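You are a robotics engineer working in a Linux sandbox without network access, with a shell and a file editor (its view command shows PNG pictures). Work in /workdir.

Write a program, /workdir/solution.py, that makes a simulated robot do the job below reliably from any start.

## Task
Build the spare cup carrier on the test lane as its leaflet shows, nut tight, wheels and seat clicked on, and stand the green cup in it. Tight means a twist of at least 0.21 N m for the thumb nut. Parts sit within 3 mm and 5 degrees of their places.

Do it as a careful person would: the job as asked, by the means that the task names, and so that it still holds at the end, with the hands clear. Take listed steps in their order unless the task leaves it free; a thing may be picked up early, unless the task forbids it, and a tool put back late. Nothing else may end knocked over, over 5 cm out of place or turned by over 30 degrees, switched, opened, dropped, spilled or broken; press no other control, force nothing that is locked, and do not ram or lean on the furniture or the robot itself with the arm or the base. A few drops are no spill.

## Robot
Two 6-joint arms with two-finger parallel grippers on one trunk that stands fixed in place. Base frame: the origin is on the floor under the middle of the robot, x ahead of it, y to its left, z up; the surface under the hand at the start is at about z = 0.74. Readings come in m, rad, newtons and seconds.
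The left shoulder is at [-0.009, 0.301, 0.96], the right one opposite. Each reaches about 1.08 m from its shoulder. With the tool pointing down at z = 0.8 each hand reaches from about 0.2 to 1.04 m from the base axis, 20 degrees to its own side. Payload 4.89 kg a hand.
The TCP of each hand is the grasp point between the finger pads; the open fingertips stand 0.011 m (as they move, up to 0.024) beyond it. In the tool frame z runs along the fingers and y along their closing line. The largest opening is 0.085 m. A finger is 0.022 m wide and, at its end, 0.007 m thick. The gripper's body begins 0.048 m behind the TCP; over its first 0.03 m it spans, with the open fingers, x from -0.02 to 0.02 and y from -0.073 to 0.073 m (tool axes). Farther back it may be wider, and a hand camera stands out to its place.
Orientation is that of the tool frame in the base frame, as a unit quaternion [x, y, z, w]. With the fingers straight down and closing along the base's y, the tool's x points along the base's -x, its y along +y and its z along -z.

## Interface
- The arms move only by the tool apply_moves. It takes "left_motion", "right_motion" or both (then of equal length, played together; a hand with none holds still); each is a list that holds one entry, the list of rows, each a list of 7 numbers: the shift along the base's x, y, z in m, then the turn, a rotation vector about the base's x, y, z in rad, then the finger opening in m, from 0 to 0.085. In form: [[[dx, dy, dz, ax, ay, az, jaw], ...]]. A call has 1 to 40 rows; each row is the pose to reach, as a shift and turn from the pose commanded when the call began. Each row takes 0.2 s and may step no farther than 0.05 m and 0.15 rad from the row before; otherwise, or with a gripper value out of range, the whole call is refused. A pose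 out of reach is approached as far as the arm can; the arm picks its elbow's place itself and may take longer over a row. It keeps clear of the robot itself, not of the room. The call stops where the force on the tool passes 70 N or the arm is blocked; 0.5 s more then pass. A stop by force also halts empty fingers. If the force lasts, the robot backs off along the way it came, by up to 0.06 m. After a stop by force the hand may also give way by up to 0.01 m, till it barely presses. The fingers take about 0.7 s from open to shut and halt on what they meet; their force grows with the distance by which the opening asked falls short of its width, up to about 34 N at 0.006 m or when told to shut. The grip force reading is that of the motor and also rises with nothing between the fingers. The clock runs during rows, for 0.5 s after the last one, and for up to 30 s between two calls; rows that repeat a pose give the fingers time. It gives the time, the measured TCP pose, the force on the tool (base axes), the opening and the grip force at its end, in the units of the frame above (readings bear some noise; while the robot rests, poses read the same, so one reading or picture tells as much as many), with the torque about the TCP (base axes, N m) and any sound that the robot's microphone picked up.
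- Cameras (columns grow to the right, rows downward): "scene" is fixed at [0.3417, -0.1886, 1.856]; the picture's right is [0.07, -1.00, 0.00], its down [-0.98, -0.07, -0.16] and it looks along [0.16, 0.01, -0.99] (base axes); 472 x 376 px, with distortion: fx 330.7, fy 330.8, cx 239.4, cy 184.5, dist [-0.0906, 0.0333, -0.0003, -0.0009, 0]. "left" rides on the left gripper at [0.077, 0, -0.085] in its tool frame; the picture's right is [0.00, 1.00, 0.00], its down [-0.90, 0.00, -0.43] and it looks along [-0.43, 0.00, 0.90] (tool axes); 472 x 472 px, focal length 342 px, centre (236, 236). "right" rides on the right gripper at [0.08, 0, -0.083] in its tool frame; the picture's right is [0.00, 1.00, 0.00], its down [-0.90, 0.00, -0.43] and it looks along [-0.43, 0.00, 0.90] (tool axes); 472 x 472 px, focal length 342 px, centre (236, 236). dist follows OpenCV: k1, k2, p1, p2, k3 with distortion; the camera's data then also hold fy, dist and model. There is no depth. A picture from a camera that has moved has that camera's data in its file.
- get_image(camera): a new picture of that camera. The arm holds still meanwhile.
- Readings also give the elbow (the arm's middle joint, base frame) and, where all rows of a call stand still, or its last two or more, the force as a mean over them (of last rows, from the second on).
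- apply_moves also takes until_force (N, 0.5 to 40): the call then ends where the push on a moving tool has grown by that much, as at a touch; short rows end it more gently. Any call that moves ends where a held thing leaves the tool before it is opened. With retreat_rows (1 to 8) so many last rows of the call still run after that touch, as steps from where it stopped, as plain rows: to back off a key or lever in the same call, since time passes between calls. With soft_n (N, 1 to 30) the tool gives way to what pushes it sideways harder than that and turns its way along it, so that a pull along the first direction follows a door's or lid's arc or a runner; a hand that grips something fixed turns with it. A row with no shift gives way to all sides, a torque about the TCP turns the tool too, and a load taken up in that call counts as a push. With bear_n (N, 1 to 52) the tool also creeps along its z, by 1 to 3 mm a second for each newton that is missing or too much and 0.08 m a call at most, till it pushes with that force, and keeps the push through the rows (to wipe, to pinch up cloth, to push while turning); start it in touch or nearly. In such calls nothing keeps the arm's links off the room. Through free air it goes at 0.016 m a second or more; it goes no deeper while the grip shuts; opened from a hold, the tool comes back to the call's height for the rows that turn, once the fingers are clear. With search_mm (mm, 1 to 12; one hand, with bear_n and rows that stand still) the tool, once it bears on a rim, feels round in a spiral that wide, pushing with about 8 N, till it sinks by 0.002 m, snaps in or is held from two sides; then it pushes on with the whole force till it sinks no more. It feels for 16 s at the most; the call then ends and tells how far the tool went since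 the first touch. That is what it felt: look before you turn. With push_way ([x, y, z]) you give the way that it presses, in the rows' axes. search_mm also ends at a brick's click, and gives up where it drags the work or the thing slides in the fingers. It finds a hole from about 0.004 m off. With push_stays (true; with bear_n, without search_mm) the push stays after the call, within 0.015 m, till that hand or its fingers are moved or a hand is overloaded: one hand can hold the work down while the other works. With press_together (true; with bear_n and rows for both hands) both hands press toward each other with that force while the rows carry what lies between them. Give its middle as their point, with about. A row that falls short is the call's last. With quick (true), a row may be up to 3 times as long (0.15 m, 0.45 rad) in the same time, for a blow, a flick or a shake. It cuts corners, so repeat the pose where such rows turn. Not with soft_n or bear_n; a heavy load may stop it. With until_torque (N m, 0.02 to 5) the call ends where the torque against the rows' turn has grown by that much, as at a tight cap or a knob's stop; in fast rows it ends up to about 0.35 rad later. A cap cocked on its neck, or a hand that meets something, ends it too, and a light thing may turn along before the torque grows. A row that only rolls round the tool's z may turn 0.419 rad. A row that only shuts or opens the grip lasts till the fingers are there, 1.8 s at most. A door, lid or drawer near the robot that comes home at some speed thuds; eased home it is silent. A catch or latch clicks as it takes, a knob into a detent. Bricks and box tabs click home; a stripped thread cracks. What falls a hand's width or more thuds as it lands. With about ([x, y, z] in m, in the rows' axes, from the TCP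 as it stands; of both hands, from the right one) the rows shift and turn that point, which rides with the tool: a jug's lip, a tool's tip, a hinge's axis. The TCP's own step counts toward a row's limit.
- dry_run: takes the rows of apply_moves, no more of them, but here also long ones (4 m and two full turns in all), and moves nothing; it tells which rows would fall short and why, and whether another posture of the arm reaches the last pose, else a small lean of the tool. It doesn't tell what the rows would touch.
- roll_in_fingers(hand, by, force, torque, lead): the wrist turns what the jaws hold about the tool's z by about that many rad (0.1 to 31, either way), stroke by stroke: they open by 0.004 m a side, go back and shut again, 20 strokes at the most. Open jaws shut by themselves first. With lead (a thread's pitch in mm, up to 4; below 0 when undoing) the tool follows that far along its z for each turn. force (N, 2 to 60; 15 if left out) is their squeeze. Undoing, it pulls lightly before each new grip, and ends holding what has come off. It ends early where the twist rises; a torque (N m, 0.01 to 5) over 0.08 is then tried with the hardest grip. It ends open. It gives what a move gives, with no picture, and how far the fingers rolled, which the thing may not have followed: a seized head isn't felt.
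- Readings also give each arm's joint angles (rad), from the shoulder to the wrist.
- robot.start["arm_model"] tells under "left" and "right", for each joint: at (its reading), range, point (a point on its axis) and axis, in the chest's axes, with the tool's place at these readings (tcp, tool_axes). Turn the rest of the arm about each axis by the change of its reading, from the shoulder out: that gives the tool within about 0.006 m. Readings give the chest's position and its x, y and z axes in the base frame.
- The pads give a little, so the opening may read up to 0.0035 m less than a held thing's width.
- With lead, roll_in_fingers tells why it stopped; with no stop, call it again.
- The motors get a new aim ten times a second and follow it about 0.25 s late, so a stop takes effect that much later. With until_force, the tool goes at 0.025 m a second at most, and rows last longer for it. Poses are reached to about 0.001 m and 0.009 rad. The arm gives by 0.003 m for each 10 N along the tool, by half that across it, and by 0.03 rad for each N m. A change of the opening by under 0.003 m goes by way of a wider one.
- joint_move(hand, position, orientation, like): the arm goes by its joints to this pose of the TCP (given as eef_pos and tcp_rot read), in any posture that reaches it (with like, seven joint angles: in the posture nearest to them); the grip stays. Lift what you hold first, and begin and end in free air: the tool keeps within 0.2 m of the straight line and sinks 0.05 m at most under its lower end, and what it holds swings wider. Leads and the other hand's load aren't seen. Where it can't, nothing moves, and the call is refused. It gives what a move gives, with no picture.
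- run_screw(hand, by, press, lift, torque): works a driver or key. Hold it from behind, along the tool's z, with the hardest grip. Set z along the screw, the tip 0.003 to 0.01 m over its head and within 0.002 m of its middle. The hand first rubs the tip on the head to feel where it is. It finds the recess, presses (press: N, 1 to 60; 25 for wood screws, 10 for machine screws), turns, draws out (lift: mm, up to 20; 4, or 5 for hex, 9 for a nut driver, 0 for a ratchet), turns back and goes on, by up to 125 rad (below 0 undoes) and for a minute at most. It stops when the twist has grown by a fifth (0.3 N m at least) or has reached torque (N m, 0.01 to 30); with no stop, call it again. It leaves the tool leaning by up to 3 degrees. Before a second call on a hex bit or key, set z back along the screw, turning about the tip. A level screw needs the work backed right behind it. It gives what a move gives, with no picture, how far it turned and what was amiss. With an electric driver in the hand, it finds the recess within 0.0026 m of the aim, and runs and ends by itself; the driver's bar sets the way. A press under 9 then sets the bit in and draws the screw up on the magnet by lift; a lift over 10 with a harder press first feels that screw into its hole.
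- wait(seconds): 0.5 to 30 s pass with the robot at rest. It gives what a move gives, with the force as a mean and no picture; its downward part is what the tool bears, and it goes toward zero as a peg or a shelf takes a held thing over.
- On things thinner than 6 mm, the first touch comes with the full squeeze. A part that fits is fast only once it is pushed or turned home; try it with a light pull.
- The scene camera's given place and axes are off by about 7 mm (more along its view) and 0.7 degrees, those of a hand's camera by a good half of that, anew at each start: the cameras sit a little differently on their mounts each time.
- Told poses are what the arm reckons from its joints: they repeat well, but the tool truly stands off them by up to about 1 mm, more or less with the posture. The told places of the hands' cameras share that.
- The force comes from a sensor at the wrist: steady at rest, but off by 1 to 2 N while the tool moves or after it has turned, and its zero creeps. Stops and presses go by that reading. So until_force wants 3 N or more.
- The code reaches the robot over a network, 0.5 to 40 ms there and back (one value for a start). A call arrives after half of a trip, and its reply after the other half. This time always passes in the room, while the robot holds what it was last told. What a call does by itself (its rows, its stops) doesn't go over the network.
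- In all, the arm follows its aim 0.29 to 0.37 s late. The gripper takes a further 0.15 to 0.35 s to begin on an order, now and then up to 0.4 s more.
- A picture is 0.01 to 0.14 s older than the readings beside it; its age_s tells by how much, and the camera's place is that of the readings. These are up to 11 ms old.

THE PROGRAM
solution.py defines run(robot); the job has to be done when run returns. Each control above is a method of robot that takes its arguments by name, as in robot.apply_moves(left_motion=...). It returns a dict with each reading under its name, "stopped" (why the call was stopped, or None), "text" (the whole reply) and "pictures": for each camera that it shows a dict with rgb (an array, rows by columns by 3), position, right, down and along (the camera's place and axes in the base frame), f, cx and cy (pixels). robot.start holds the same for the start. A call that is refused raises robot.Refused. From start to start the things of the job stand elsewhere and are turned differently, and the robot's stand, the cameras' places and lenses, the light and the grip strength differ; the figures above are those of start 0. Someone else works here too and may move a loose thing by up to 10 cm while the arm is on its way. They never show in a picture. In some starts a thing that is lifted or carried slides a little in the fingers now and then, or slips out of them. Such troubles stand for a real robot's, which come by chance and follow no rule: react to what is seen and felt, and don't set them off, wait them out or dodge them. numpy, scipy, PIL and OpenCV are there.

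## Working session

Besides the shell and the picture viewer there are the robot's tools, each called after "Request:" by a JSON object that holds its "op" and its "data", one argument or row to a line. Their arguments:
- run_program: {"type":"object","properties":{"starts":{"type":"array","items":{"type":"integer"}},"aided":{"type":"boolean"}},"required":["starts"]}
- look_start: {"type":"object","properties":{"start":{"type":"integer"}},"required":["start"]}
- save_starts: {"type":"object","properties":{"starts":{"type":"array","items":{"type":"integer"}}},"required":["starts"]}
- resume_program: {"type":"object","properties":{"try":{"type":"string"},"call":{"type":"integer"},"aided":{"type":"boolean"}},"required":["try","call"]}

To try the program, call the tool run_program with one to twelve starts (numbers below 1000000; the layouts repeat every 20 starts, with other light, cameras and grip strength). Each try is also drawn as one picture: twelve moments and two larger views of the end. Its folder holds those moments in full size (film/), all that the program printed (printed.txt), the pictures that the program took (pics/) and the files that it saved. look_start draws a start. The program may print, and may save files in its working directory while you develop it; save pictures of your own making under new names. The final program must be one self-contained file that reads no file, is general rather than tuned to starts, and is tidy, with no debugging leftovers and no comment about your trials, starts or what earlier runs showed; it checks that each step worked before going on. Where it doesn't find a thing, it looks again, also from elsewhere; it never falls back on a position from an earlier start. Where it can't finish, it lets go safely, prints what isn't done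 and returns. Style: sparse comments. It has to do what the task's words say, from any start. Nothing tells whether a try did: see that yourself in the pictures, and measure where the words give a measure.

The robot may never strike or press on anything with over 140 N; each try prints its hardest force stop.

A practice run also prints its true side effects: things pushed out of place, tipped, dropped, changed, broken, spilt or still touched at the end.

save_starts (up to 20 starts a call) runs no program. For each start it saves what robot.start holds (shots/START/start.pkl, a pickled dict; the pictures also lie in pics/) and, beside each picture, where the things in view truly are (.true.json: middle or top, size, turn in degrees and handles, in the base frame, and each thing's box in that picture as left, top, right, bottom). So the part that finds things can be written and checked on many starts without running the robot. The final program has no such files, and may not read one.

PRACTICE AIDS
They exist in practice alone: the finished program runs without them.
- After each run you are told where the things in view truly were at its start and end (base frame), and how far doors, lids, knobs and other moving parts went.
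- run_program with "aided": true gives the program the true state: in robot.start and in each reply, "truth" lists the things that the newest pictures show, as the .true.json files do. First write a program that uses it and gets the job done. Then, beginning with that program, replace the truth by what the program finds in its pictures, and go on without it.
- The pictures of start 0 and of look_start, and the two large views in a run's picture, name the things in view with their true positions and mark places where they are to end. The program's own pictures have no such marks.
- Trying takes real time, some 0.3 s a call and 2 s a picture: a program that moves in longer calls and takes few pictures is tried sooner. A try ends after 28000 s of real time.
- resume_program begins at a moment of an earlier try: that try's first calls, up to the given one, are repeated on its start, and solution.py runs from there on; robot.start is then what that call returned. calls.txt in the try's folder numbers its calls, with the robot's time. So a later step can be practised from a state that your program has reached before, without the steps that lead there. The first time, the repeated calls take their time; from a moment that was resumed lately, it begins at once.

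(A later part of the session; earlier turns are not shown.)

```bash
cd /workdir && cat src/c_vision.py src/d_arm.py
```

```text
def camera_pose(picture):
    axes = np.array([picture['right'], picture['down'], picture['along']]).T
    return Pose(picture['position'], Rotation.from_matrix(axes).as_matrix())


class View:
    """One picture of a hand's camera, with its edges."""

    def __init__(self, picture, arm):
        self.reported, self.arm, self.jaw = camera_pose(picture), arm, arm.width
        self.f, self.centre = picture['f'], np.array([picture['cx'], picture['cy']]) - 0.5
        rgb = np.asarray(picture['rgb'], np.float32)[..., :3]
        self.log = cv2.GaussianBlur(np.log(rgb + 12), (0, 0), 0.6)
        smooth = cv2.GaussianBlur(self.log, (0, 0), 0.6)
        slope = cv2.Sobel(smooth, -1, 1, 0, scale=1 / 8) + 1j * cv2.Sobel(smooth, -1, 0, 1, scale=1 / 8)
        doubled = np.mean(slope ** 2, axis=2)
        size = np.sqrt(np.abs(doubled))
        grain = cv2.medianBlur(np.clip(size * 2000, 0, 255).astype(np.uint8), 31) / np.float32(2000)
        grain = np.hypot(np.minimum(grain, 0.03), 0.004)
        crest = np.maximum(size - 0.8 * cv2.GaussianBlur(size, (0, 0), 2.5), 0) ** 2
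        self.lines = np.complex64(doubled / (size ** 2 + 1e-12) * crest / (crest + (1.5 * grain) ** 2))
        self.grain = np.float16(grain)
        self.light = np.float16(np.clip(cv2.GaussianBlur(rgb.mean(axis=2), (0, 0), 4) / 50, 0.1, 1))
        self.free = self.beside_fingers()

    @property
    def told(self):
        return Pose(self.reported.p + self.arm.offset, self.reported.R)

    @property
    def pose(self):
        return self.told * self.arm.mount_error

    @property
    def tool(self):
        return self.told * self.arm.mount.inv()

    def pixels(self, P):
        q = self.pose.inv()(P)
        return q[..., :2] / np.maximum(q[..., 2:], 0.01) * self.f + self.centre

    def beside_fingers(self):
        free = np.zeros(self.light.shape, np.uint8)
        free[2:-25, 2:-2] = 1
        for side in SIDES:
            cuts = self.pixels(self.tool(finger_sections(self.jaw, side))).round().astype(np.int32)
            for pair in zip(cuts, cuts[1:]):
                cv2.fillConvexPoly(free, cv2.convexHull(np.vstack(pair)), 0)
        return cv2.erode(free, np.ones((7, 7) if self.arm.calibrated else (25, 9), np.uint8))

    def at(self, image, uv):
        col = np.clip(np.rint(uv[..., 0]).astype(int), 0, image.shape[1] - 1)
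        row = np.clip(np.rint(uv[..., 1]).astype(int), 0, image.shape[0] - 1)
        return image[row, col]

    def sees(self, P, others=()):
        seen = self.at(self.free, self.pixels(P)) > 0
        for shape, pose in others:
            if seen.any():
                seen[seen] = ~shape.hides(pose.inv()(P[seen]), pose.inv()(self.pose.p))
        return seen

    def edges(self, shape, pose, others=()):
        """The visible edge points of a shape, with their pixels and their normals in the picture."""
        P, along = shape.edges(pose.inv()(self.pose.p))
        P, along = pose(P), along @ pose.R.T
        seen = self.sees(P, [(shape, pose), *others])
        P, uv = P[seen], self.pixels(P[seen])
        way = self.pixels(P + 1e-4 * along[seen]) - uv
        return P, uv, way[:, ::-1] * [-1, 1] / norm(way)[:, None]

    def seek(self, uv, normal, span):
        """How far along each normal the picture's edge lies, and how clear it is."""
        steps = np.arange(-span - 1, span + 1.01, 0.5)
        along = normal[:, ::-1] * [-1, 1]
        profile = 0
        for aside in (-1.5, 0, 1.5):
            grid = uv[:, None] + steps[:, None] * normal[:, None] + aside * along[:, None]
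            profile = profile + cv2.remap(self.log, grid.astype(np.float32), None, cv2.INTER_CUBIC) / 3
        slope, steps = norm(profile[:, 2:] - profile[:, :-2]), steps[2:-2]
        before, here, after = slope[:, :-2], slope[:, 1:-1], slope[:, 2:]
        merit = ((here >= after) & (here > before)) * np.minimum(here, 0.5) * np.exp(-1.4 * (steps / span) ** 2)
        best = np.arange(len(uv)), merit.argmax(axis=1)
        a, b, c = before[best], here[best], after[best]
        shift = steps[best[1]] + np.clip(0.25 * (a - c) / np.minimum(a - 2 * b + c, -1e-6), -0.5, 0.5)
        return shift, (merit[best] > 0) * b ** 2 / (b ** 2 + 0.08 ** 2 + (5 * self.at(self.grain, uv)) ** 2)

    def discount(self, bodies, backdrop):
        """Dims the edges that known things account for, and all those within the backdrop's corners."""
        known = np.zeros_like(self.lines)
        stamp = np.array(list(itertools.product(np.arange(-3, 3.1, 0.7), np.arange(-5, 5.1, 0.7)))) @ [1, 1j]
        for body in bodies:
            _, uv, normal = self.edges(*body, [other for other in bodies if other is not body])
            normal = (normal @ [1, 1j])[:, None]
            spots = (uv @ [1, 1j])[:, None] + normal * stamp
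            rows, cols = (np.clip(np.rint(k).astype(int), 0, size - 1)
                          for k, size in zip((spots.imag, spots.real), known.shape))
            known[rows, cols] = normal ** 2
        dim = np.uint8((self.lines * known.conj()).real > 0.7 * np.abs(self.lines))
        ahead = backdrop[self.pose.inv()(backdrop)[:, 2] > 0.03]
        if len(ahead) > 2:
            cv2.fillConvexPoly(dim, cv2.convexHull(np.int32(self.pixels(ahead))), 1)
        self.lines[dim > 0] *= 0.3

    def plan_lines(self):
        """Edge directions as they would run on a level plane, and how much each pixel counts."""
        rows, cols = np.indices(self.light.shape, np.float32)
        angle = np.angle(self.lines) / 2
        c, s = np.cos(angle), np.sin(angle)
        lean = -(c * (cols - self.centre[0]) + s * (rows - self.centre[1])) / self.f
        normal = np.dstack([c, s, lean]) @ self.pose.R[:2].T
        lines = np.abs(self.lines) * np.exp(2j * np.arctan2(normal[..., 1], normal[..., 0]))
        weight = self.free * np.float32(self.light)
        return np.dstack([lines.real * weight, lines.imag * weight, weight]).astype(np.float32)


def support(shape, pose, views, others=(), shifts=np.zeros((1, 3))):
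    """For each shift of the shape, how well the pictures show its edges (1 at best)."""
    total, count = np.zeros(len(shifts)), np.full(len(shifts), 3.0)
    for view in views:
        P, _, normal = view.edges(shape, pose, others)
        uv = view.pixels(P + shifts[:, None])
        weight = view.at(view.free, uv) * np.float32(view.at(view.light, uv))
        chamfer = (0.35 * MM * view.f / norm(P - view.pose.p))[:, None] * normal
        agreement = [(view.at(view.lines, uv + k * chamfer) * (normal @ [1, -1j]) ** 2).real for k in (-1, 0, 1)]
        total += np.sum(weight * np.max(agreement, axis=0), axis=1)
        count += weight.sum(axis=1)
    return total / count


def fit(shape, pose, views, loose, others=(), spans=(3, 2.5, 2, 1.5, 1.5), axes=np.eye(3), prior=None):
    """Moves a shape onto the pictures' edges; loose tells how far it may shift and turn about the axes."""
    frame = np.kron(np.eye(2), axes)
    stiffness = frame @ np.diag(1 / np.square(loose)) @ frame.T
    prior = prior or pose
    for span in spans:
        H, g = stiffness.copy(), stiffness @ np.r_[prior.p - pose.p, turn_of(prior.R @ pose.R.T)]
        for view in views:
            P, uv, normal = view.edges(shape, pose, others)
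            if len(P) < 4:
                continue
            shift, weight = view.seek(uv, normal, span)
            weight *= 0.4 / (1 + (shift / (0.4 * span)) ** 2)
            q = view.pose.inv()(P)
            pull = np.c_[normal, -np.sum(normal * q[:, :2], axis=1) / q[:, 2]] * view.f / q[:, 2:] @ view.pose.R.T
            J = np.c_[pull, np.cross(P - pose.p, pull)]
            H += J.T @ (J * weight[:, None])
            g += J.T @ (weight * shift)
        step = np.linalg.solve(H, g)
        pose = pose.moved(step[:3], step[3:])
    return pose, H


class Plan:
    """The edges of several pictures laid over each other on level planes."""

    def __init__(self, views, low, high, cell):
        self.views = [(view, view.plan_lines()) for view in views]
        self.low, self.cell = np.array(low, float), cell
        self.size = np.ceil((np.array(high) - low) / cell).astype(int)
        self.levels = {}

    def level(self, z):
        if z not in self.levels:
            total = np.zeros((*self.size, 3), np.float32)
            for view, lines in self.views:
                if view.pose.p[2] < z + 0.04:
                    continue
                camera = np.array([[view.f, 0, view.centre[0]], [0, view.f, view.centre[1]], [0, 0, 1]])
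                plane = np.c_[[0, self.cell, 0], [self.cell, 0, 0], np.r_[self.low, z] - view.pose.p]
                warp = camera @ view.pose.R.T @ plane
                blurred = cv2.GaussianBlur(lines, (0, 0), 0.4 * self.cell * view.f / abs(plane[2, 2]))
                ahead = np.add.outer(warp[2, 1] * np.arange(self.size[0]), warp[2, 0] * np.arange(self.size[1]))
                total += (ahead + warp[2, 2] > 0)[..., None] * cv2.warpPerspective(
                    blurred, warp, tuple(self.size[::-1]), flags=cv2.INTER_LINEAR | cv2.WARP_INVERSE_MAP)
            self.levels[z] = total / np.maximum(total[..., 2:], 0.5)
        return self.levels[z]

    def match(self, rims, base, yaw):
        """How well level rims, turned by yaw, fit the edges at each place."""
        reach = int(max(norm(P[:, :2]).max() for P, _ in rims) / self.cell) + 2
        stamps = {}
        for P, along in rims:
            stamp = stamps.setdefault(round(base + P[0, 2], 3), np.zeros((2 * reach + 1,) * 2 + (3,), np.float32))
            cells = np.rint(P @ spin(yaw).T / self.cell).astype(int) + reach
            doubled = -((along[:, 0] + 1j * along[:, 1]) * np.exp(1j * yaw)) ** 2
            np.add.at(stamp, (cells[:, 0], cells[:, 1]), np.c_[doubled.real, doubled.imag, np.ones(len(P))])
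        real, imag, seen = (sum(cv2.filter2D(self.level(z)[..., k], -1, stamp[..., k], borderType=cv2.BORDER_CONSTANT)
                                for z, stamp in stamps.items()) for k in range(3))
        return (real + imag) / np.maximum(seen, 0.6 * sum(len(P) for P, _ in rims))

    def search(self, rims, base, yaws, count, apart):
        """The best few places for level rims."""
        best, turned = np.full(self.size, -1.0), np.zeros(self.size)
        for yaw in yaws:
            score = self.match(rims, base, yaw)
            turned[score > best] = yaw
            best = np.maximum(best, score)
        peaks = np.argwhere((best == ndimage.maximum_filter(best, int(apart / self.cell) | 1)) & (best > 0.1))
        peaks = sorted(map(tuple, peaks), key=lambda cell: -best[cell])[:count]
        return [(best[cell], Pose([*(self.low + self.cell * np.array(cell)), base], spin(turned[cell])))
                for cell in peaks]


class Trouble(Exception):
    """Something went otherwise than planned."""


class Misplaced(Trouble):
    """A part is not where it was taken to be."""

    def __init__(self, thing, why='is not where it was seen'):
        super().__init__(f'the {thing.kind} {why}')
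        self.thing = thing


class UpsideDown(Trouble):
    """A part that looks the same both ways up does not take hold."""


class Failure(Exception):
    """The job cannot go on."""


OPEN = 0.085
DOWN = np.diag([-1.0, 1.0, -1.0])
BALL = np.array([way for way in itertools.product((-1, 0, 1), repeat=3) if np.abs(way).sum() in (1, 3)], float)
BALL /= norm(BALL)[:, None]


def attitude(yaw, lean=0.0, roll=0.0):
    """The tool pointing down, leant about its closing line (camera up) and rolled across it."""
    return spin(yaw) @ turn([roll, 0, 0]) @ turn([0, lean, 0]) @ DOWN


def swing_and_yaw(R):
    axis = np.cross(-UP, R[:, 2])
    swing = axis / max(norm(axis), 1e-9) * np.arctan2(norm(axis), -R[2, 2])
    return swing, Pose((0, 0, 0), turn(-swing) @ R @ DOWN).yaw


def straight(start, end, step=0.04):
    shift, rotvec = end.p - start.p, turn_of(end.R @ start.R.T)
    count = int(max(1, np.ceil(norm(shift) / step), np.ceil(norm(rotvec) / 0.1)))
    return [start.moved(shift * k / count, rotvec * k / count) for k in range(1, count + 1)]


def sweep(start, end, laps, timing, bows=(0, 0), step=0.035):
    """A way, straight or bowed aside, on which the tool turns early, evenly or late, with some extra laps of yaw."""
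    (swing0, yaw0), (swing1, yaw1) = swing_and_yaw(start.R), swing_and_yaw(end.R)
    yaw = wrap(yaw1 - yaw0) + 2 * np.pi * laps
    aside = np.cross(UP, end.p - start.p)
    guides = np.linspace(start.p, end.p, 4) + np.outer([0, *bows, 0], aside / max(norm(aside), 1e-9))
    share = 1.0 if timing == 0 else 0.5
    count = max(1, 3 * norm(np.diff(guides, axis=0)).max() / step, (abs(yaw) + norm(swing1 - swing0)) / 0.13 / share)
    poses = []
    for k in np.linspace(0, 1, int(np.ceil(count)) + 1)[1:]:
        done = np.clip((k - 0.5 * (timing > 0)) / share, 0, 1)
        R = turn(swing0 + done * (swing1 - swing0)) @ attitude(yaw0 + done * yaw)
        poses.append(Pose([(1 - k) ** 3, 3 * k * (1 - k) ** 2, 3 * k ** 2 * (1 - k), k ** 3] @ guides, R))
    return poses


@functools.lru_cache(None)
def hand_points(jaw_mm):
    """Points on the fingers, and on the rest of the gripper, in the tool frame."""
    points = []
    for side in SIDES:
        cuts = finger_sections(jaw_mm * MM, side)
        for low, high in zip(cuts, cuts[1:]):
            for k in np.arange(0, 1, 4 * MM / (low[0, 2] - high[0, 2])):
                a, b, c, d = low + k * (high - low)
                for s, t in itertools.product(np.linspace(0, 1, 3), np.linspace(0, 1, 7)):
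                    if s != 0.5 or t in (0, 1) or not points or (k == 0 and low is cuts[0]):
                        points.append((a + s * (b - a)) * (1 - t) + (d + s * (c - d)) * t)
    palm = [(x, y, -48) for x in (-20, 0, 20) for y in np.linspace(-40, 40, 7)]
    body = [(r * np.cos(a), r * np.sin(a), z) for r, z in ((30, -66), (40, -78), (43, -90), (43, -110), (43, -135))
            for a in np.linspace(0, 2 * np.pi, 14, endpoint=False)]
    camera = [np.add(at, radius * BALL) for at, radius in (((50, 0, -105), 18), ((84, 0, -97), 26))]
    return np.array(points), np.vstack([palm, body, *camera]) * MM


def hand_outline(jaw, load=None):
    """A few points on the fingers and on what they hold, in the tool frame."""
    fingers, rest = hand_points(round(jaw / MM))
    return np.vstack([fingers[::9], rest[:21], *([] if load is None else [load[::3]])])


class Arm:
    def __init__(self, robot, side):
        self.robot, self.side = robot, side
        self.inward = 1 if side == 'right' else -1
        self.base = np.add(robot.start['chest position'], robot.start['arm_model'][side]['point'][0])
        self.offset, self.snaps = np.zeros(3), 0
        self.load, self.in_hand, self.holds, self.held_width = None, None, False, 0
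        self.note(robot.start)
        self.jaw = OPEN
        self.calibrated, self.mount_error = False, Pose((0, 0, 0))
        self.mount = self.pose.inv() * camera_pose(robot.start['pictures'][side])
        self.home = Pose(self.base + [0.29, 0.08 * self.inward - 0.04, 0.1], attitude(0))
        self.keep_off = np.zeros((0, 3))

    def note(self, reply):
        side = self.side
        turned = Rotation.from_quat(reply[side + '_tcp_rot']).as_matrix()
        self.pose = self.aim = Pose(reply[side + '_eef_pos'] + self.offset, turned)
        self.width, self.stopped, self.text = reply[side + '_grip_width'], reply['stopped'] or '', reply['text']
        self.holds &= self.width > self.held_width - 2.5 * MM and 'left the tool' not in self.stopped
        self.snaps += any(line.startswith('heard') and 'snap' in line for line in self.text.splitlines())

    def take(self, thing, in_hand):
        self.load, self.in_hand, self.holds, self.held_width = thing, in_hand, True, self.width

    def unload(self):
        """Takes note that the load is no longer in the hand."""
        self.load.pose = self.pose * self.in_hand
        self.load, self.holds = None, False

    def check_grip(self):
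        if not self.holds:
            raise Trouble(f'the {self.load.kind} has slipped out of the fingers')

    @property
    def load_points(self):
        return self.load and self.in_hand(self.load.shape.points)

    def load_above(self, goal):
        return self.pose(self.in_hand.p)[2] - goal.p[2]

    @property
    def outline(self):
        return hand_outline(max(self.jaw, self.width), self.load_points)

    def rebase(self, offset):
        self.offset, self.base = offset, self.base + offset
        self.pose = self.aim = self.aim.moved(offset)

    def look(self):
        return View(self.robot.get_image(camera=self.side)['pictures'][self.side], self)

    def play(self, poses, **options):
        """Runs poses as the rows of one call and tells whether it came to their end."""
        rows = [[*map(float, pose.p - self.aim.p), *map(float, turn_of(pose.R @ self.aim.R.T)), float(self.jaw)]
                for pose in poses]
        self.note(self.robot.apply_moves(**{self.side + '_motion': [rows]}, **options))
        if 'out of reach' in self.text:
            self.stopped = self.stopped or 'out of reach'
        if not self.stopped and 'bear_n' not in options:
            lag = self.pose.p - poses[-1].p, turn_of(self.pose.R @ poses[-1].R.T)
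            share = 0.4 if norm(lag[0]) < 1.5 * MM and norm(lag[1]) < 0.02 else 0
            self.aim = poses[-1].moved(share * lag[0], share * lag[1])
        return not self.stopped

    def follow(self, poses, **options):
        while poses:
            angles = [norm(turn_of(pose.R @ self.aim.R.T)) for pose in poses[:40]]
            count = next((k for k, angle in enumerate(angles) if angle > 1.9), len(angles))
            if not self.play(poses[:count], **options):
                return False
            poses = poses[count:]
        return True

    def move(self, poses):
        goal = poses[-1]
        if self.follow(poses) and norm(self.pose.p - goal.p) > 1.2 * MM:
            if self.play([self.aim] * 3) and norm(self.pose.p - goal.p) > 1.2 * MM:
                self.aim = self.pose
                self.follow(straight(self.aim, goal))
        if self.stopped or norm(self.pose.p - goal.p) > 5 * MM:
            self.aim = self.pose
            raise Trouble(f'the {self.side} arm did not get through ({self.stopped})')

    def feel(self, goal, force, step=2 * MM):
        """Moves to the goal until something is touched, and tells whether that happened."""
        return not self.follow(straight(self.aim, goal, step), until_force=force)

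    def press(self, force, **options):
        """Pushes straight down and ends barely touching."""
        if self.play([self.aim] * 8, bear_n=force, push_way=[0, 0, -1], **options):
            self.feel(self.aim.moved(-6 * MM * UP), 3, step=MM)

    def screw(self, angle, pitch, **options):
        self.note(self.robot.roll_in_fingers(hand=self.side, by=angle, lead=np.sign(angle) * pitch, **options))
        self.jaw = self.width

    def withdraw(self, pose):
        self.move(straight(self.aim, pose, 0.012))

    def grip(self, jaw):
        self.jaw = jaw
        self.play([self.aim])

    def joints(self, pose):
        """The elbow and wrist points and the last joint's angle for a tool pose, or None out of reach."""
        third = pose.p - 0.242 * pose.R[:, 2]
        x, y = (third - self.base)[:2]
        if np.hypot(x, y) < 0.25:
            return None
        heading = np.arctan2(y, x) - self.inward * np.arcsin(0.134 / np.hypot(x, y))
        ahead, across = spin(heading).T[:2]
        axis = np.cross(pose.R[:, 2], across)
        if norm(axis) < 0.35:
            return None
        axis /= norm(axis)
        second = third - 0.1 * axis
        first = second - self.inward * 0.127 * across
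        out, up = (first - self.base) @ ahead, first[2] - self.base[2]
        stretch = np.hypot(out, up)
        twist = np.arctan2(np.cross(axis, pose.R[:, 0]) @ pose.R[:, 2], -axis @ pose.R[:, 0])
        if not 0.18 < stretch < 0.811 or abs(twist) > 2.98:
            return None
        rise = np.arctan2(up, out) + np.arccos((0.425 ** 2 + stretch ** 2 - 0.392 ** 2) / (0.85 * stretch))
        elbow = self.base + 0.425 * (np.cos(rise) * ahead + np.sin(rise) * UP)
        spine = [elbow + k * (first - elbow) for k in np.linspace(0, 1, 7)]
        spine += [(first + second) / 2, second, second - 0.015 * axis, third, third - 0.015 * pose.R[:, 2],
                  third + 0.06 * pose.R[:, 2]]
        if (norm(self.keep_off[:, None] - [*spine, pose([0, 0, -0.06]), pose(self.mount.p)]) < 0.14).any():
            return None
        return np.array(spine), twist, stretch
```

```bash
cd /workdir && cat src/e_room.py src/f_bench.py
```

```text
TOPPLED = 0.7
CLEARANCE = 9 * MM


class Thing:
    def __init__(self, kind, pose, askew=False, has_fallen=False):
        self.kind, self.shape, self.pose = kind, SHAPES[kind], pose
        self.askew, self.has_fallen, self.fixed = askew, has_fallen, False

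    @property
    def toppled(self):
        return self.pose.tilt > TOPPLED

    @property
    def body(self):
        return self.shape, self.pose

    @property
    def points(self):
        return self.pose(self.shape.points)

    @property
    def middle(self):
        return self.pose(self.shape.middle)

    def gaps(self, other):
        return other.shape.gap(other.pose.inv()(self.points))

    def overlaps(self, other):
        a, b = (cv2.convexHull(np.float32(thing.points[:, :2] / MM)) for thing in (self, other))
        return cv2.intersectConvexConvex(a, b)[0] > 0.3 * min(cv2.contourArea(a), cv2.contourArea(b))


class Relief:
    """Height maps of all that stands in the room, widened by several margins."""
    LOW, SIZE = np.array([-0.1, -0.95]), (1500, 1800)

    def __init__(self, things, walls, leaflet, headroom):
        height = np.full(self.SIZE, TABLE, np.float32)
        for thing in things:
            if thing.pose.tilt < 0.02:
                self.draw(height, thing, hollow=True)
            else:
                skin = thing.pose(thing.shape.skin)
                np.maximum.at(height, self.indices(skin), skin[:, 2])
        for point, outward in walls:
            along = np.cross(UP, outward)
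            self.fill(height, [point + a * along + b * outward for a in (-3, 3) for b in (-8 * MM, 3)], 3.0)
        if leaflet is not None:
            half = leaflet.shape.solids[0].half
            for up in np.arange(0, 2 * half[0], 5 * MM):
                strip = leaflet.pose([(up + a, s * (half[1] + 6 * MM), 0) for a in (-5 * MM, 0.1) for s in SIDES])
                self.fill(height, strip, leaflet.pose([up + 10 * MM, 0, 0])[2])
        self.bare = height
        self.close = cv2.dilate(height, cv2.getStructuringElement(cv2.MORPH_CROSS, (3, 3)))
        height = np.maximum(height, np.float32(TABLE + headroom))  # for parts whose places are not known
        self.easy = cv2.dilate(height, cv2.getStructuringElement(cv2.MORPH_ELLIPSE, (9, 9)))
        for thing in things:
            self.draw(height, thing, hollow=False)
        self.wide = cv2.dilate(height, np.ones((19, 19), np.uint8))
        walled = height > 2
        self.roomy = np.maximum(cv2.dilate(np.where(walled, 0, height), np.ones((29, 29), np.uint8)), self.easy)
        self.aloft = self.roomy.copy()
        for thing in things:
            if not thing.fixed:  # someone may have moved it since it was seen
                self.fill(self.aloft, circle(thing.pose.p, thing.shape.reach + 0.11, 0)[0], thing.points[:, 2].max())

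    def cells(self, P):
        return (np.asarray(P)[..., :2] - self.LOW) / MM

    def indices(self, P):
        cells = np.clip(np.rint(self.cells(P)).astype(int), 0, np.subtract(self.SIZE, 1))
        return cells[..., 0], cells[..., 1]

    def fill(self, height, outline, z, hole=None):
        cells = self.cells(outline)
        low = np.clip(np.floor(cells.min(axis=0)).astype(int), 0, self.SIZE)
        high = np.clip(np.ceil(cells.max(axis=0)).astype(int) + 1, 0, self.SIZE)
        if (high <= low).any():
            return
        mask = np.zeros(high - low, np.uint8)
        for points, value in ((outline, 1), (hole, 0)):
            if points is not None:
                corners = np.rint((self.cells(points) - low)[:, ::-1] * 8).astype(np.int32)
                cv2.fillConvexPoly(mask, cv2.convexHull(corners), value, shift=3)
        patch = height[low[0]:high[0], low[1]:high[1]]
        patch[mask > 0] = np.maximum(patch[mask > 0], z)

    def draw(self, height, thing, hollow):
        for solid in thing.shape.solids:
            outline = thing.pose(np.vstack([P for P, _ in solid.outlines()]))
            bore = getattr(solid, 'bore', 0) * hollow
            hole = thing.pose(circle(solid.at, bore - 0.5 * MM, solid.z1)[0]) if bore > 0.02 else None
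            self.fill(height, outline, outline[:, 2].max(), hole)

    def above(self, height, P):
        return np.min(P[..., 2] - height[self.indices(P)])

    def admits(self, arm, pose, jaw, snug=False):
        """What it costs to have the hand at this pose, or None where it cannot be; snug allows a small margin."""
        joints = arm.joints(pose)
        if joints is None or self.above(self.wide, joints[0][:, None] + 0.052 * BALL) < 5 * MM:
            return None
        fingers, rest = map(pose, hand_points(round(jaw / MM)))
        if self.above(self.close, fingers) < 0.3 * MM:
            return None
        cramped, hemmed = self.above(self.easy, fingers) < 0.3 * MM, self.above(self.wide, rest) < 3 * MM
        if hemmed and (not snug or self.above(self.easy, rest) < MM):
            return None
        return 0.6 * cramped + 2.5 * hemmed + 20 * max(joints[2] - 0.79, 0) + max(abs(joints[1]) - 2.5, 0)

    def lets_pass(self, arm, poses, hand=None):
        """Whether the arm is free at these poses and, if the hand's outline is given, that is above everything."""
        rest, last = hand_points(round(OPEN / MM))[1], None
        for pose in poses:
            joints = arm.joints(pose)
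            if joints is None or (last is not None and abs(joints[1] - last) > 1):
                return False
            last = joints[1]
            if self.above(self.easy, np.vstack([*(joints[0][:, None] + 0.05 * BALL), pose(rest)])) < 0:
                return False
            if hand is not None and (self.above(self.aloft, pose(hand)) < 12 * MM
                                     or self.above(self.aloft, pose(rest)) < 5 * MM):
                return False
        return True

    def way(self, arm, start, goal, hand):
        """Poses that lead up, over everything and down to the goal, or None."""
        lowest = min(start.p[2], goal.p[2])
        for level in np.arange(lowest, max(start.p[2], goal.p[2], 1.0) + 0.02, 0.015):
            a, b = (pose.at_height(max(level, pose.p[2])) for pose in (start, goal))
            if not (self.lets_pass(arm, [a], hand) and self.lets_pass(arm, [b], hand)):
                continue
            up = straight(start, a, 0.025) if a.p[2] > start.p[2] else []
            down = straight(b, goal, 0.025) if b.p[2] > goal.p[2] else []
            if not (self.lets_pass(arm, [*up, a]) and self.lets_pass(arm, [b, *down])):
                break
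            for timing, laps in itertools.product((0, -1, 1), (0, -1, 1)):
                over = sweep(a, b, laps, timing)
                if len(over) < 110 and self.lets_pass(arm, [a, *over], hand):
                    return up + over + down
        return None

    def low_way(self, arm, start, goal):
        """Poses that carry a load round things and no higher than it must be, so that it cannot fall far."""
        points = np.vstack([arm.outline, hand_points(round(OPEN / MM))[1]])
        floor = TABLE + start.p[2] - start(points)[:, 2].min()
        for timing, laps in itertools.product((0, -1, 1), (0, -1, 1)):
            if laps and abs(wrap(swing_and_yaw(goal.R)[1] - swing_and_yaw(start.R)[1]) + 2 * np.pi * laps) > 6:
                continue
            options = []
            for bows in itertools.product((0, -0.07, 0.07, -0.15, 0.15, -0.26, 0.26), repeat=2):
                poses = [start, *sweep(start, goal, laps, timing, bows, step=0.016)]
                need = np.array([pose.p[2] + CLEARANCE - self.above(self.roomy, pose(points)) for pose in poses])
                need[[0, -1]] = np.maximum(need[[0, -1]], [start.p[2], goal.p[2]])
                rows = np.arange(len(poses))
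                heights = np.max(need - 0.02 * np.abs(rows[:, None] - rows), axis=1)
                if heights.max() < 1.05:
                    options.append((np.sum(heights - floor + 3 * MM), list(map(Pose.at_height, poses, heights))))
            for _, over in sorted(options, key=lambda option: option[0])[:12]:
                poses = straight(start, over[0], 0.02) + over[1:] + straight(over[-1], goal, 0.02)
                if self.lets_pass(arm, poses):
                    return poses
        return None


LANE = SHAPES['lane']
ATTITUDES = [attitude(*np.radians(angles)) for angles in
             itertools.product(np.arange(0, 360, 20), (-20, -2, 18, 38), (-22, 0, 22))]


def angle_between(A, B):
    return np.arccos(np.clip((np.sum(A * B) - 1) / 2, -1, 1))


def match_lane(view, pose):
    """Where one picture puts the lane, starting from a place up to 0.03 m off, and how sure that is."""
    for reach, step in ((30 * MM, 1.5 * MM), (6 * MM, 1 * MM)):
        grid = np.arange(-reach, reach + 1e-6, step)
        shifts = np.array(list(itertools.product(grid, grid[np.abs(grid) < 0.02], (-6 * MM, 0, 6 * MM)))) @ pose.R.T
        pose = pose.moved(shifts[support(LANE, pose, [view], shifts=shifts).argmax()])
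        pose, H = fit(LANE, pose, [view], [.01, .01, .01, .02, .02, .05], spans=(4, 3, 2, 2))
        along = np.outer(np.arange(-0.03, 0.03, 0.5 * MM), pose.R[:, 0])
        pose = pose.moved(along[support(LANE, pose, [view], shifts=along).argmax()])
        pose, H = fit(LANE, pose, [view], [.01, .01, .01, .02, .02, .05], spans=(2.5, 2, 1.5, 1.5))
        if support(LANE, pose, [view])[0] > 0.5:
            break
    return pose, H, support(LANE, pose, [view])[0]


class Bench:
    """Knows where things stand and takes the hands about among them."""

    def __init__(self, robot):
        self.robot = robot
        self.left, self.right = self.arms = Arm(robot, 'left'), Arm(robot, 'right')
        self.views = [View(robot.start['pictures'][arm.side], arm) for arm in self.arms]
        self.things, self.walls = [], []
        for arm, other in (self.arms, self.arms[::-1]):
            hand = other.home([(0, 0, -0.06), (0, 0, -0.12), other.mount.p])
            arm.keep_off = np.vstack([other.joints(other.home)[0], hand])
        self.lane = self.leaflet = self.field = None
        self.active = self.right
        self.headroom = SHAPES['cup'].high
        self.reliefs = {}

    @property
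    def standing(self):
        return [thing for thing in self.things if all(arm.load is not thing for arm in self.arms)]

    @property
    def relief(self):
        return self.relief_of(self.standing)

    def relief_of(self, things):
        state = self.headroom, *(thing.pose for thing in things)
        relief = self.reliefs.pop(state, None) or Relief(things, self.walls, self.leaflet, self.headroom)
        self.reliefs = dict([*self.reliefs.items(), (state, relief)][-3:])
        return relief

    def route(self, arm, goal, start=None, hand=None):
        relief, start, escape = self.relief, start or arm.aim, []
        hand = arm.outline if hand is None else hand
        while len(escape) < 4 and not relief.lets_pass(arm, [start]):
            start = start.moved([-0.005, 0.012 * arm.inward, 0.012])
            escape.append(start)
        poses = relief.way(arm, start, goal, hand)
        for yaw in (0, -1.5, 1.5):
            if poses is None:
                stop = Pose(arm.base + [0.42, 0.24 * arm.inward, 0.02], attitude(yaw))
                second = relief.way(arm, stop, goal, hand)
                first = second and relief.way(arm, start, stop, hand)
                poses = first + second if first else None
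        return poses and escape + poses

    def park(self, arm):
        poses = self.route(arm, arm.home)
        if poses is None:
            raise Trouble(f'the {arm.side} arm finds no way back')
        arm.move(poses)
        self.active = None

    def engage(self, arm):
        if self.active not in (None, arm):
            self.park(self.active)
        self.active = arm

    def travel(self, arm, goal):
        self.engage(arm)
        poses = arm.load and self.relief.low_way(arm, arm.aim, goal) or self.route(arm, goal)
        if poses is None:
            raise Trouble(f'the {arm.side} arm finds no free way')
        arm.move(poses)

    def look_at(self, arm, target, distance, like=None, steer=0.25, unlike=(), slant=0.0):
        """Takes a picture of a point from about this far, with the tool turned about as asked."""
        self.engage(arm)
        like = arm.aim.R if like is None else like
        camera = arm.mount * arm.mount_error
        options = []
        for R, extra in itertools.product(ATTITUDES, (0, 0.04, 0.09)):
            ray = R @ camera.R @ [0, -0.12, 0.993]
            pose = Pose(target - (distance + extra) * ray - R @ camera.p, R)
            cost = 2.5 * (np.arccos(min(-ray[2], 1)) - slant) ** 2 + steer * angle_between(R, like) + 8 * extra
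            cost += sum(2 * max(1.3 - angle_between(R, view.tool.R), 0) for view in unlike)
            options.append((cost, pose))
        relief, tries = self.relief, 0
        for _, pose in sorted(options, key=lambda option: option[0]):
            if relief.admits(arm, pose, OPEN) is None or not relief.lets_pass(arm, [pose], hand_outline(OPEN)):
                continue
            arm.jaw = OPEN
            poses, tries = self.route(arm, pose), tries + 1
            if poses:
                arm.move(poses)
                return arm.look()
            if tries > 8:
                break
        raise Trouble(f'the {arm.side} hand finds no place to look from')

    def find_lane(self):
        for shift in [None, (0, -0.1, 0.02), (0.1, 0, 0.02), (-0.15, 0.15, 0)]:
            if shift:
                self.left.move(straight(self.left.aim, self.left.aim.moved(shift)))
                self.views.append(self.left.look())
            view = self.views[-1 if shift else 0]
            plan = Plan([view], view.pose.p[:2] - [0.2, 0.45], view.pose.p[:2] + [0.55, 0.45], 3 * MM)
            places = plan.search(LANE.tops, TABLE, np.radians(np.arange(2, 180, 4)), 2, 0.05)
            pose, _, score = max((match_lane(view, pose) for _, pose in places), key=lambda m: m[2], default=(0, 0, 0))
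            if score > 0.42:
                yaw = np.pi / 2 + wrap(pose.yaw - np.pi / 2, np.pi)
                self.lane = Thing('lane', Pose([*pose.p[:2], TABLE], spin(yaw)))
                self.lane.fixed = True
                self.things.append(self.lane)
                return
        raise Trouble('the test lane was not found')

    def find_lines(self, views, low, high, length, yaw):
        plan = Plan(views, self.lane.pose.p[:2] + low, self.lane.pose.p[:2] + high, 2 * MM)
        return plan.search([segment((-length / 2, 0, 0), (length / 2, 0, 0))], TABLE,
                           yaw + np.radians([-1, 0, 1]), 12, 0.03)

    def find_walls(self, views):
        """Takes the table's right edge and the top of the leaflet as limits for the arms."""
        along, back = self.lane.pose.R[:, 0], -self.lane.pose.R[:, 1]
        lines = self.find_lines(views, (-0.4, -0.9), (0.4, -0.3), 0.24, self.lane.pose.yaw + np.pi / 2)
        edges = [pose.p for score, pose in lines if score > max(0.3, 0.75 * lines[0][0])]
        self.walls = [(max(edges, key=lambda p: p @ along), -along)] if edges else self.walls[:1]
        self.reliefs = {}
        if self.leaflet:
            self.walls.append((self.leaflet.pose([2 * self.leaflet.shape.solids[0].half[0], 0, 0]), back))

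    def find_leaflet(self):
        lines = self.find_lines(self.views, (0.1, -0.4), (0.4, 0.4), 0.4, self.lane.pose.yaw)
        if lines and lines[0][0] > 0.22:
            shape, foot = SHAPES['leaflet'], lines[0][1]
            pose = Pose(foot.p, spin(foot.yaw - np.pi / 2) @ turn([0, -np.pi / 3, 0]))
            shifts = np.outer(np.arange(-0.15, 0.15, MM), pose.R[:, 1])
            pose = pose.moved(shifts[support(shape, pose, self.views, shifts=shifts).argmax()])
            self.leaflet = Thing('leaflet', fit(shape, pose, self.views, [.005, .005, .0005, .001, .005, .02])[0])

    def calibrate(self, arm):
        """Finds how the camera really sits on the hand, from pictures of the lane from all sides."""
        middle = self.lane.pose.p + 0.02 * UP
        heading = np.arctan2(*(middle - arm.base)[1::-1])
        views = []
        for twist, lean in ((0, 0), (-1.4, 0.65), (-2.7, 0.3), (-1.4, 0), (0, 0.6), (1.4, 0), (2.7, 0.3), (1.4, 0.6)):
            views.append(self.look_at(arm, middle, 0.23, attitude(heading + twist, lean), steer=6, unlike=views[-1:]))
        self.views += views
        self.adjust(arm, views)

    def adjust(self, arm, views):
        matches = [(view, *match_lane(view, self.lane.pose)) for view in views]
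        matches = [match[:3] for match in matches if match[3] > 0.42]
        if len(matches) < 4:
            raise Trouble(f'the {arm.side} camera does not see the lane well')
        x, told = np.zeros(12), self.lane.pose

        def misfit(x):
            error, lane = Pose(x[:3], turn(x[3:6])), told.moved(x[6:9], x[9:])
            terms = [x / [.006, .006, .006, .012, .012, .012, .02, .02, .0007, .002, .002, .05]]
            for (view, pose, _), weight in zip(matches, weights):
                expected = view.pose * (view.told * error).inv() * lane
                terms.append(weight @ np.r_[expected.p - pose.p, turn_of(expected.R @ pose.R.T)])
            return np.concatenate(terms)

        for span in (2.5, 2, 2, 1.5, 1.5, 1.5):
            slack = np.diag([0.15 * MM] * 3 + [1e-3] * 3) ** 2
            weights = [np.linalg.cholesky(np.linalg.inv(np.linalg.inv(H) + slack)).T for _, _, H in matches]
            x = least_squares(misfit, x, x_scale=1e-3, loss='soft_l1', f_scale=2.5).x
            arm.mount_error, lane = Pose(x[:3], turn(x[3:6])), told.moved(x[6:9], x[9:])
            matches = [(view, *fit(LANE, lane, [view], [1] * 6, spans=[span])) for view, _, _ in matches]
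        # Both arms take the lane for their common reference.
        first = not any(other.calibrated for other in self.arms)
        self.lane.pose = Pose([*(lane if first else told).p[:2], TABLE], spin(lane.yaw))
        arm.rebase(self.lane.pose.p - lane.p)
        arm.calibrated = True
        for view in self.views:
            view.free = view.beside_fingers()

    def survey(self):
        self.find_lane()
        self.find_walls(self.views[1:2])
        for arm, spots in ((self.left, [(0.14, 0.05), (0.16, 0.3), (-0.14, 0.28), (-0.17, 0.03)]),
                           (self.right, [(-0.17, -0.12), (0.16, -0.12), (0.2, -0.35), (0.02, -0.33), (-0.17, -0.35)])):
            self.calibrate(arm)
            for spot in spots:
                self.views.append(self.look_at(arm, self.lane.pose.p + [*spot, 0], 0.37, steer=0.1))
        self.find_leaflet()
        self.find_walls(self.views)
```

```bash
cd /workdir && cat src/g_scout.py
```

```text
LARGE = {'cup': 1, 'drum': 1, 'sled': 1, 'seat': 1, 'seal': 1, 'clamp': 1}
SMALL = {'nut': 1, 'weight': 2, 'wheel': 4, 'slug': 2}
TINTS = {'nut': (0.6, 0, -0.6), 'wheel': (-1.2, 0, 1.2), 'slug': (0.8, -0.8, 0)}
OBLONG = ('sled', 'clamp')
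LYING_TILTS = {'nut': [90], 'weight': [90], 'wheel': [90], 'slug': [90], 'clamp': [90, 104], 'cup': [82]}
TILTS = {'clamp': [(0, 26, 13), (78, 117, 13)], 'sled': [(0, 24, 8)], 'seal': [(0, 70, 7)], 'drum': [(0, 49, 7)],
         'seat': [(0, 56, 7)], 'cup': [(0, 99, 8.2)]}  # degrees: from, to, step
LAYER = 3 * MM
LEVEL = [3 * MM, 3 * MM, 0.7 * MM, 0.002, 0.002, 0.05]
ASKEW = [3 * MM, 3 * MM, 3 * MM, 0.08, 0.08, 0.08]
REST_HEIGHT = 9.7 * MM


def tint_fits(thing, views, others):
    """Whether a coloured part has its colour, judged against what lies around it."""
    if thing.kind not in TINTS:
        return True
    solid, contrasts = thing.shape.solids[0], []
    skin = np.vstack([circle((0, 0), (solid.r + solid.bore) / 2, solid.z1)[0],
                      *[circle((0, 0), solid.r, k * solid.z1)[0] for k in (0.35, 0.7)]])
    ground = np.vstack([circle(thing.pose(solid.z1 / 2 * UP), solid.r + d, thing.points[:, 2].min())[0]
                        for d in (8 * MM, 13 * MM)])
    for view in views:
        samples = [P[view.sees(P, [thing.body, *others])] for P in (thing.pose(skin), ground)]
        if min(map(len, samples)) > 12:
            own, beside = (view.at(view.log, view.pixels(P)) @ TINTS[thing.kind] for P in samples)
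            contrasts.append(np.percentile(own, 75) - np.median(beside))
    return bool(contrasts) and np.mean(contrasts) > 0.2


def outermost(cells, order):
    """The index of the first point, in this order, in each column of cells."""
    order = np.argsort(order)
    return order[np.unique(cells[order, 0] * 1000 + cells[order, 1], return_index=True)[1]]


class Stance:
    """A part turned one way, as cells about its middle: the edges that show from above, and its underside."""

    def __init__(self, shape, R, cell):
        self.R, self.slack, eye = R, 2 * MM + 0.08 * shape.size, shape.middle + 10 * R[2]
        P, along = shape.edges(eye)
        shown = ~shape.hides(P, eye) & (np.abs(along @ R[2]) < 0.8)
        P, along = (P[shown] - shape.middle) @ R.T, along[shown] @ R.T
        cells = np.rint(P / cell * [1, 1, 0.5]).astype(int)
        tops = outermost(cells, -P[:, 2])
        tops = np.random.default_rng(0).permutation(tops)[:150]
        self.cells, self.doubled = cells[tops], np.complex64(-np.exp(2j * np.arctan2(along[tops, 1], along[tops, 0])))
        skin = (shape.skin[::1 + len(shape.skin) // 12000] - shape.middle) @ R.T
        cells = np.rint(skin[:, :2] / cell * (1 - MM / shape.size)).astype(int)
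        lowest = outermost(cells, skin[:, 2])
        self.under, self.deepest = np.int8(cells[lowest]), -skin[:, 2].min()
        self.layers = np.int8((skin[lowest, 2] + self.deepest) // LAYER)

    def lower_onto(self, ground):
        """How high its middle comes to rest over each cell, and whether it is then held up on all sides."""
        cells, reach = self.under.astype(int), int(np.abs(self.under).max())
        quarter = (np.arctan2(cells[:, 1], cells[:, 0]) // (np.pi / 2) % 4).astype(int)
        heights = np.zeros((4, *ground.shape), np.float32)
        for k, layer in set(zip(quarter.tolist(), self.layers.tolist())):
            patch = np.zeros((2 * reach + 1,) * 2, np.uint8)
            patch[tuple(cells[(quarter == k) & (self.layers == layer)].T + reach)] = 1
            np.maximum(heights[k], cv2.dilate(ground, patch) + np.float32(self.deepest - layer * LAYER), out=heights[k])
        halves = [cv2.dilate(np.maximum(heights[k], heights[k - 1]), np.ones((3, 3), np.uint8)) for k in range(4)]
        return heights.max(axis=0), np.min(halves, axis=0) > heights.max(axis=0) - self.slack


@functools.lru_cache(2)
def stances(kind, cell):
    """The ways in which a part that has fallen may be turned."""
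    shape, turns = SHAPES[kind], []
    fine = min(2.6 * cell / shape.size, 0.26)
    for low, high, step in TILTS.get(kind, [(0, 90, 15)]):
        for tilt in np.radians(np.arange(low, high + 1, step)):
            lying = np.sin(tilt) > 0.9
            count = int(1 + 2 * np.pi * np.sin(tilt) / (fine if lying else np.radians(step)))
            twists = (-0.25, 0, 0.25) if lying else np.arange(0, np.pi, fine)
            turns += [spin(2 * np.pi * k / count) @ turn([tilt, 0, 0]) @ spin(twist)
                      for k in range(count) for twist in (twists if kind in OBLONG else [0])]
    return [Stance(shape, R, cell) for R in turns]


def fallen_places(kind, plan, relief):
    """Poses in which a part would rest on what is known and fit the edges, with their scores."""
    shape, rise = SHAPES[kind], 2 * plan.cell
    places = plan.low + plan.cell * np.stack(np.indices(plan.size), axis=-1)
    ground, rim = relief.bare[relief.indices(places)], int(1.5 * shape.size / plan.cell) + 1
    top = min(ground.max(), TABLE + 0.1) + 2.2 * shape.size
    volume = np.pad([plan.level(z) for z in np.arange(TABLE, top, rise)], ((0, 0), (rim, rim), (rim, rim), (0, 0)))
    strides = np.array([volume.shape[2], 1, volume.shape[1] * volume.shape[2]])
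    lines, weights = (volume[..., 0] + 1j * volume[..., 1]).ravel(), volume[..., 2].ravel()
    for stance in stances(kind, plan.cell):
        height, held = stance.lower_onto(ground)
        held &= height < top - shape.size
        cells = np.c_[np.argwhere(held), np.rint((height[held] - TABLE) / rise).astype(int)]
        for count, keep in ((25, 1500), (150, 4)):
            spots = ((cells + [rim, rim, 0]) @ strides)[:, None] + stance.cells[:count] @ strides
            seen = np.maximum(weights.take(spots, mode='clip').sum(axis=1), 0.6 * spots.shape[1])
            scores = (lines.take(spots, mode='clip') @ stance.doubled[:count].conj()).real / seen
            best = np.argsort(-scores)[:keep]
            cells, scores = cells[best], scores[best]
        for (row, col, _), score in zip(cells, scores):
            yield score, Pose([*places[row, col], height[row, col]], stance.R) * Pose(-shape.middle)


class Scout(Bench):
    """Finds the parts."""

    def around(self, thing):
        return [other.body for other in self.standing if other is not thing and other.kind != 'rest'
                and norm(other.pose.p - thing.pose.p) < other.shape.reach + thing.shape.reach + 0.08]

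    def in_bounds(self, thing):
        if self.leaflet:
            behind, aside, _ = (thing.middle - self.leaflet.pose.p) @ spin(self.leaflet.pose.yaw)
            if behind > 0 and abs(aside) < self.leaflet.shape.solids[0].half[1] + 0.15 * behind:
                return False
        return all((thing.middle - point) @ outward < 0.01 for point, outward in self.walls)

    def has_room(self, thing):
        """Whether a part could be where it seems to be: clear of other things or, after a fall, resting on them."""
        others = [other for other in self.things if other.kind != 'rest']
        if not thing.has_fallen:
            return self.in_bounds(thing) and not any(map(thing.overlaps, others))
        inside = [(gaps < -2.5 * MM).mean() for other in others for gaps in (thing.gaps(other), other.gaps(thing))]
        twin = any(other.kind in SMALL and norm(other.middle - thing.middle) < 0.012 for other in others)
        touch = min(gaps.min() for other in self.things for gaps in (thing.gaps(other), other.gaps(thing)))
        return self.in_bounds(thing) and max(inside) < 0.04 and not twin and (touch < 4 * MM or not thing.askew)

    def standing_guesses(self, kind, plan, base):
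        shape = SHAPES[kind]
        rims = [rim for rim in shape.tops if kind in OBLONG or norm(rim[0][:, :2].mean(axis=0)) < MM]
        yaws = np.arange(0, np.pi, 1.6 * plan.cell / shape.reach) if kind in OBLONG else [0]
        guesses = (Thing(kind, pose) for score, pose in plan.search(rims, base, yaws, 60, 0.015) if score > 0.18)
        return filter(self.has_room, guesses)

    def fallen_guesses(self, kind, plan):
        taken = []
        for score, pose in sorted(fallen_places(kind, plan, self.relief), key=lambda place: -place[0]):
            thing = Thing(kind, pose, askew=True, has_fallen=True)
            close = [other for other in taken if norm(other.middle - thing.middle) < 0.012]
            if len(close) < 2 and all(abs(other.pose.R[:, 2] @ pose.R[:, 2]) < 0.95 for other in close):
                taken.append(thing)
                if score > 0.12 and self.in_bounds(thing):
                    yield copy.copy(thing)

    def best_views(self, thing, views):
        points, others = thing.points[::5], self.around(thing)
        views = [view for view in views if view.sees(points).mean() > 0.3]
        return sorted(views, key=lambda v: -v.sees(points, others).mean() / (0.3 + norm(v.pose.p - thing.pose.p)))[:6]

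    def find_rest(self, seal, views):
        """Finds how the rest lies under the seal, so that the fingers can keep off its bars."""
        shape, views = SHAPES['rest'], self.best_views(seal, views)[:3]
        shifts = np.array(list(itertools.product(*[np.arange(-12, 13, 1.5)] * 2, [0]))) * MM
        poses = [Pose([*seal.pose.p[:2], TABLE], spin(yaw)) for yaw in np.radians(np.arange(0, 180, 3))]
        scores = np.array([support(shape, pose, views, [seal.body], shifts) for pose in poses])
        which, shift = np.unravel_index(scores.argmax(), scores.shape)
        self.things = [thing for thing in self.things if thing.kind != 'rest']
        self.things.append(Thing('rest', poses[which].moved(shifts[shift])))

    def confirm(self, thing, views):
        """Fits a guessed part to the pictures and tells how well they show it."""
        shape, pose, others, views = thing.shape, thing.pose, self.around(thing), self.best_views(thing, views)
        if thing.kind == 'drum':
            pose = max((pose.spun(yaw) for yaw in np.radians(np.arange(0, 180, 3))),
                       key=lambda turned: support(shape, turned, views[:3])[0])
        spans = (6, 5, 4, 4, 3, 2, 2, 1.5) if thing.askew else (4, 3, 2, 2, 1.5)
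        thing.pose = fit(shape, pose, views, ASKEW if thing.askew else LEVEL, others, spans)[0]
        score = support(shape, thing.pose, views, others)[0] * tint_fits(thing, views, others)
        if not thing.askew:
            thing.pose = thing.pose.at_height(pose.p[2])
        return score

    def settled(self, thing):
        """The same part flat on the table, where it seems to be nearly so."""
        for tilt in np.radians([0, *LYING_TILTS.get(thing.kind, [])]):
            axis = thing.pose.R[:, 2]
            yaw = np.arctan2(axis[0], -axis[1]) if tilt else thing.pose.yaw
            pose = Pose([*thing.middle[:2], TABLE], spin(yaw)) * thing.shape.resting(tilt)
            flat = Thing(thing.kind, pose, has_fallen=True)
            if abs(thing.pose.tilt - tilt) < 4 * MM / thing.shape.size and norm(flat.middle - thing.middle) < 6 * MM:
                yield flat

    def missing(self):
        return {kind: lack for kind, count in {**LARGE, **SMALL}.items()
                if (lack := count - sum(thing.kind == kind for thing in self.things))}

    def candidates(self, kinds, views, middle, half, stray):
        """Guesses at missing parts in an area, the best first; stray ones may lie anyhow, on anything."""
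        lacking, found = {kind: lack for kind, lack in self.missing().items() if kind in kinds}, []
        plan = lacking and Plan(views, middle[:2] - half, middle[:2] + half, (1.25 if kinds is SMALL else 2.2) * MM)
        for kind, lack in lacking.items():
            for base in [TABLE] + [TABLE + REST_HEIGHT] * (kind == 'seal'):
                guesses = itertools.islice(self.standing_guesses(kind, plan, base), lack + 3)
                found += [(self.confirm(thing, views), thing) for thing in guesses]
            for thing in itertools.islice(self.fallen_guesses(kind, plan), 10) if stray else ():
                found.append((self.confirm(thing, views) - 0.04, thing))
                found += [(self.confirm(flat, views), flat) for flat in self.settled(thing)]
        return sorted(found, key=lambda entry: -entry[0])

    def collect(self, views, middle, half, least, stray=False):
        """Adds the missing parts that the pictures show in an area."""
        for kinds in (LARGE, SMALL):
            for score, thing in self.candidates(kinds, views, middle, half, stray):
                if score > least and thing.kind in self.missing() and self.has_room(thing):
                    self.things.append(thing)
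                    if thing.kind == 'seal' and not thing.askew and thing.pose.p[2] > TABLE + REST_HEIGHT / 2:
                        self.find_rest(thing, views)

    def look_around(self, spot, distance, slants):
        """Pictures of a spot from several sides, in which the known things are dimmed."""
        arm, views = min(self.arms, key=lambda a: norm((spot - a.base)[:2]) + 0.1 * (a is not self.active)), []
        for slant in slants:
            with contextlib.suppress(Trouble):
                views.append(self.look_at(arm, spot, distance, unlike=views, slant=slant))
        backdrop = self.leaflet.points if self.leaflet else np.zeros((0, 3))
        for view in views:
            view.discount([thing.body for thing in self.standing], backdrop)
        return views

    def search_near(self, spot, distance, slants, stray, followed):
        """Looks for the missing parts round a spot, and follows up the best leads from close by."""
        views = self.look_around(spot, distance, slants)
        leads = [lead for kinds in (LARGE, SMALL) if views for lead in self.candidates(kinds, views, spot, 0.2, stray)]
        fresh = (thing for score, thing in leads if score > 0.24 and thing.kind in self.missing()
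                 and all(norm(thing.middle - place) > 0.03 for place in followed))
        for thing in itertools.islice(fresh, 4):
            followed.append(thing.middle)
            size = thing.shape.size
            views = self.look_around(thing.middle, 0.16 + size, (0, 0.45, 0.45))
            if len(views) > 1:
                self.collect(views, thing.middle, size + 0.04, least=0.36, stray=stray)

    def search_table(self, near, stray=False):
        """Looks over the table, closer each time, till all parts are known."""
        for distance, slants in ((0.28, (0, 0.3)), (0.23, (0.4, 0.3))):
            step, followed = 0.8 * distance, []
            grid = itertools.product(np.arange(-0.3, 0.35, step), np.arange(-0.42, 0.55, step), [0])
            for spot in [near, *sorted(self.lane.pose.p + list(grid), key=lambda spot: norm(spot - near))]:
                if self.missing():
                    self.search_near(spot, distance, slants, stray, followed)
        if self.missing():
            raise Failure('not found: ' + ', '.join(self.missing()))

    def find_parts(self):
        self.collect(self.views, self.lane.pose.p - [0, 0.03, 0], np.array([0.38, 0.51]), least=0.27)
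        self.search_table(self.lane.pose.p)
        self.views, self.headroom = [], 0
        self.field = cv2.convexHull(np.float32([thing.pose.p[:2] / MM for thing in self.things]))

    def find_again(self, thing):
        """Forgets where a part was and looks for it, first around that place."""
        self.things.remove(thing)
        self.headroom = thing.shape.high
        self.search_table(np.r_[thing.middle[:2], TABLE], stray=True)
        self.headroom = 0
        found = [other for other in self.things if other.kind == thing.kind][-1]
        found.has_fallen = thing.has_fallen or found.toppled
        if found.toppled and found.kind in SMALL and (found.middle - thing.middle)[:2] @ found.pose.R[:2, 2] < 0:
            found.pose = found.pose * found.shape.end_for_end  # what tips over points away from where it stood

    def check_places(self, views, but):
        """Makes sure that the loose parts in these pictures have not been moved."""
        shifts = np.array(list(itertools.product(range(-3, 4), range(-3, 4), [0]))) * MM
        for thing in self.standing:
            if thing.kind in {**LARGE, **SMALL} and not thing.fixed and thing is not but:
                others = [other.body for other in self.standing if other is not thing]
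                showing = [view for view in views if view.sees(thing.points[::3], others).mean() > 0.6]
                if showing and support(thing.shape, thing.pose, showing[-1:], others, shifts).max() < 0.18:
                    raise Misplaced(thing)
```

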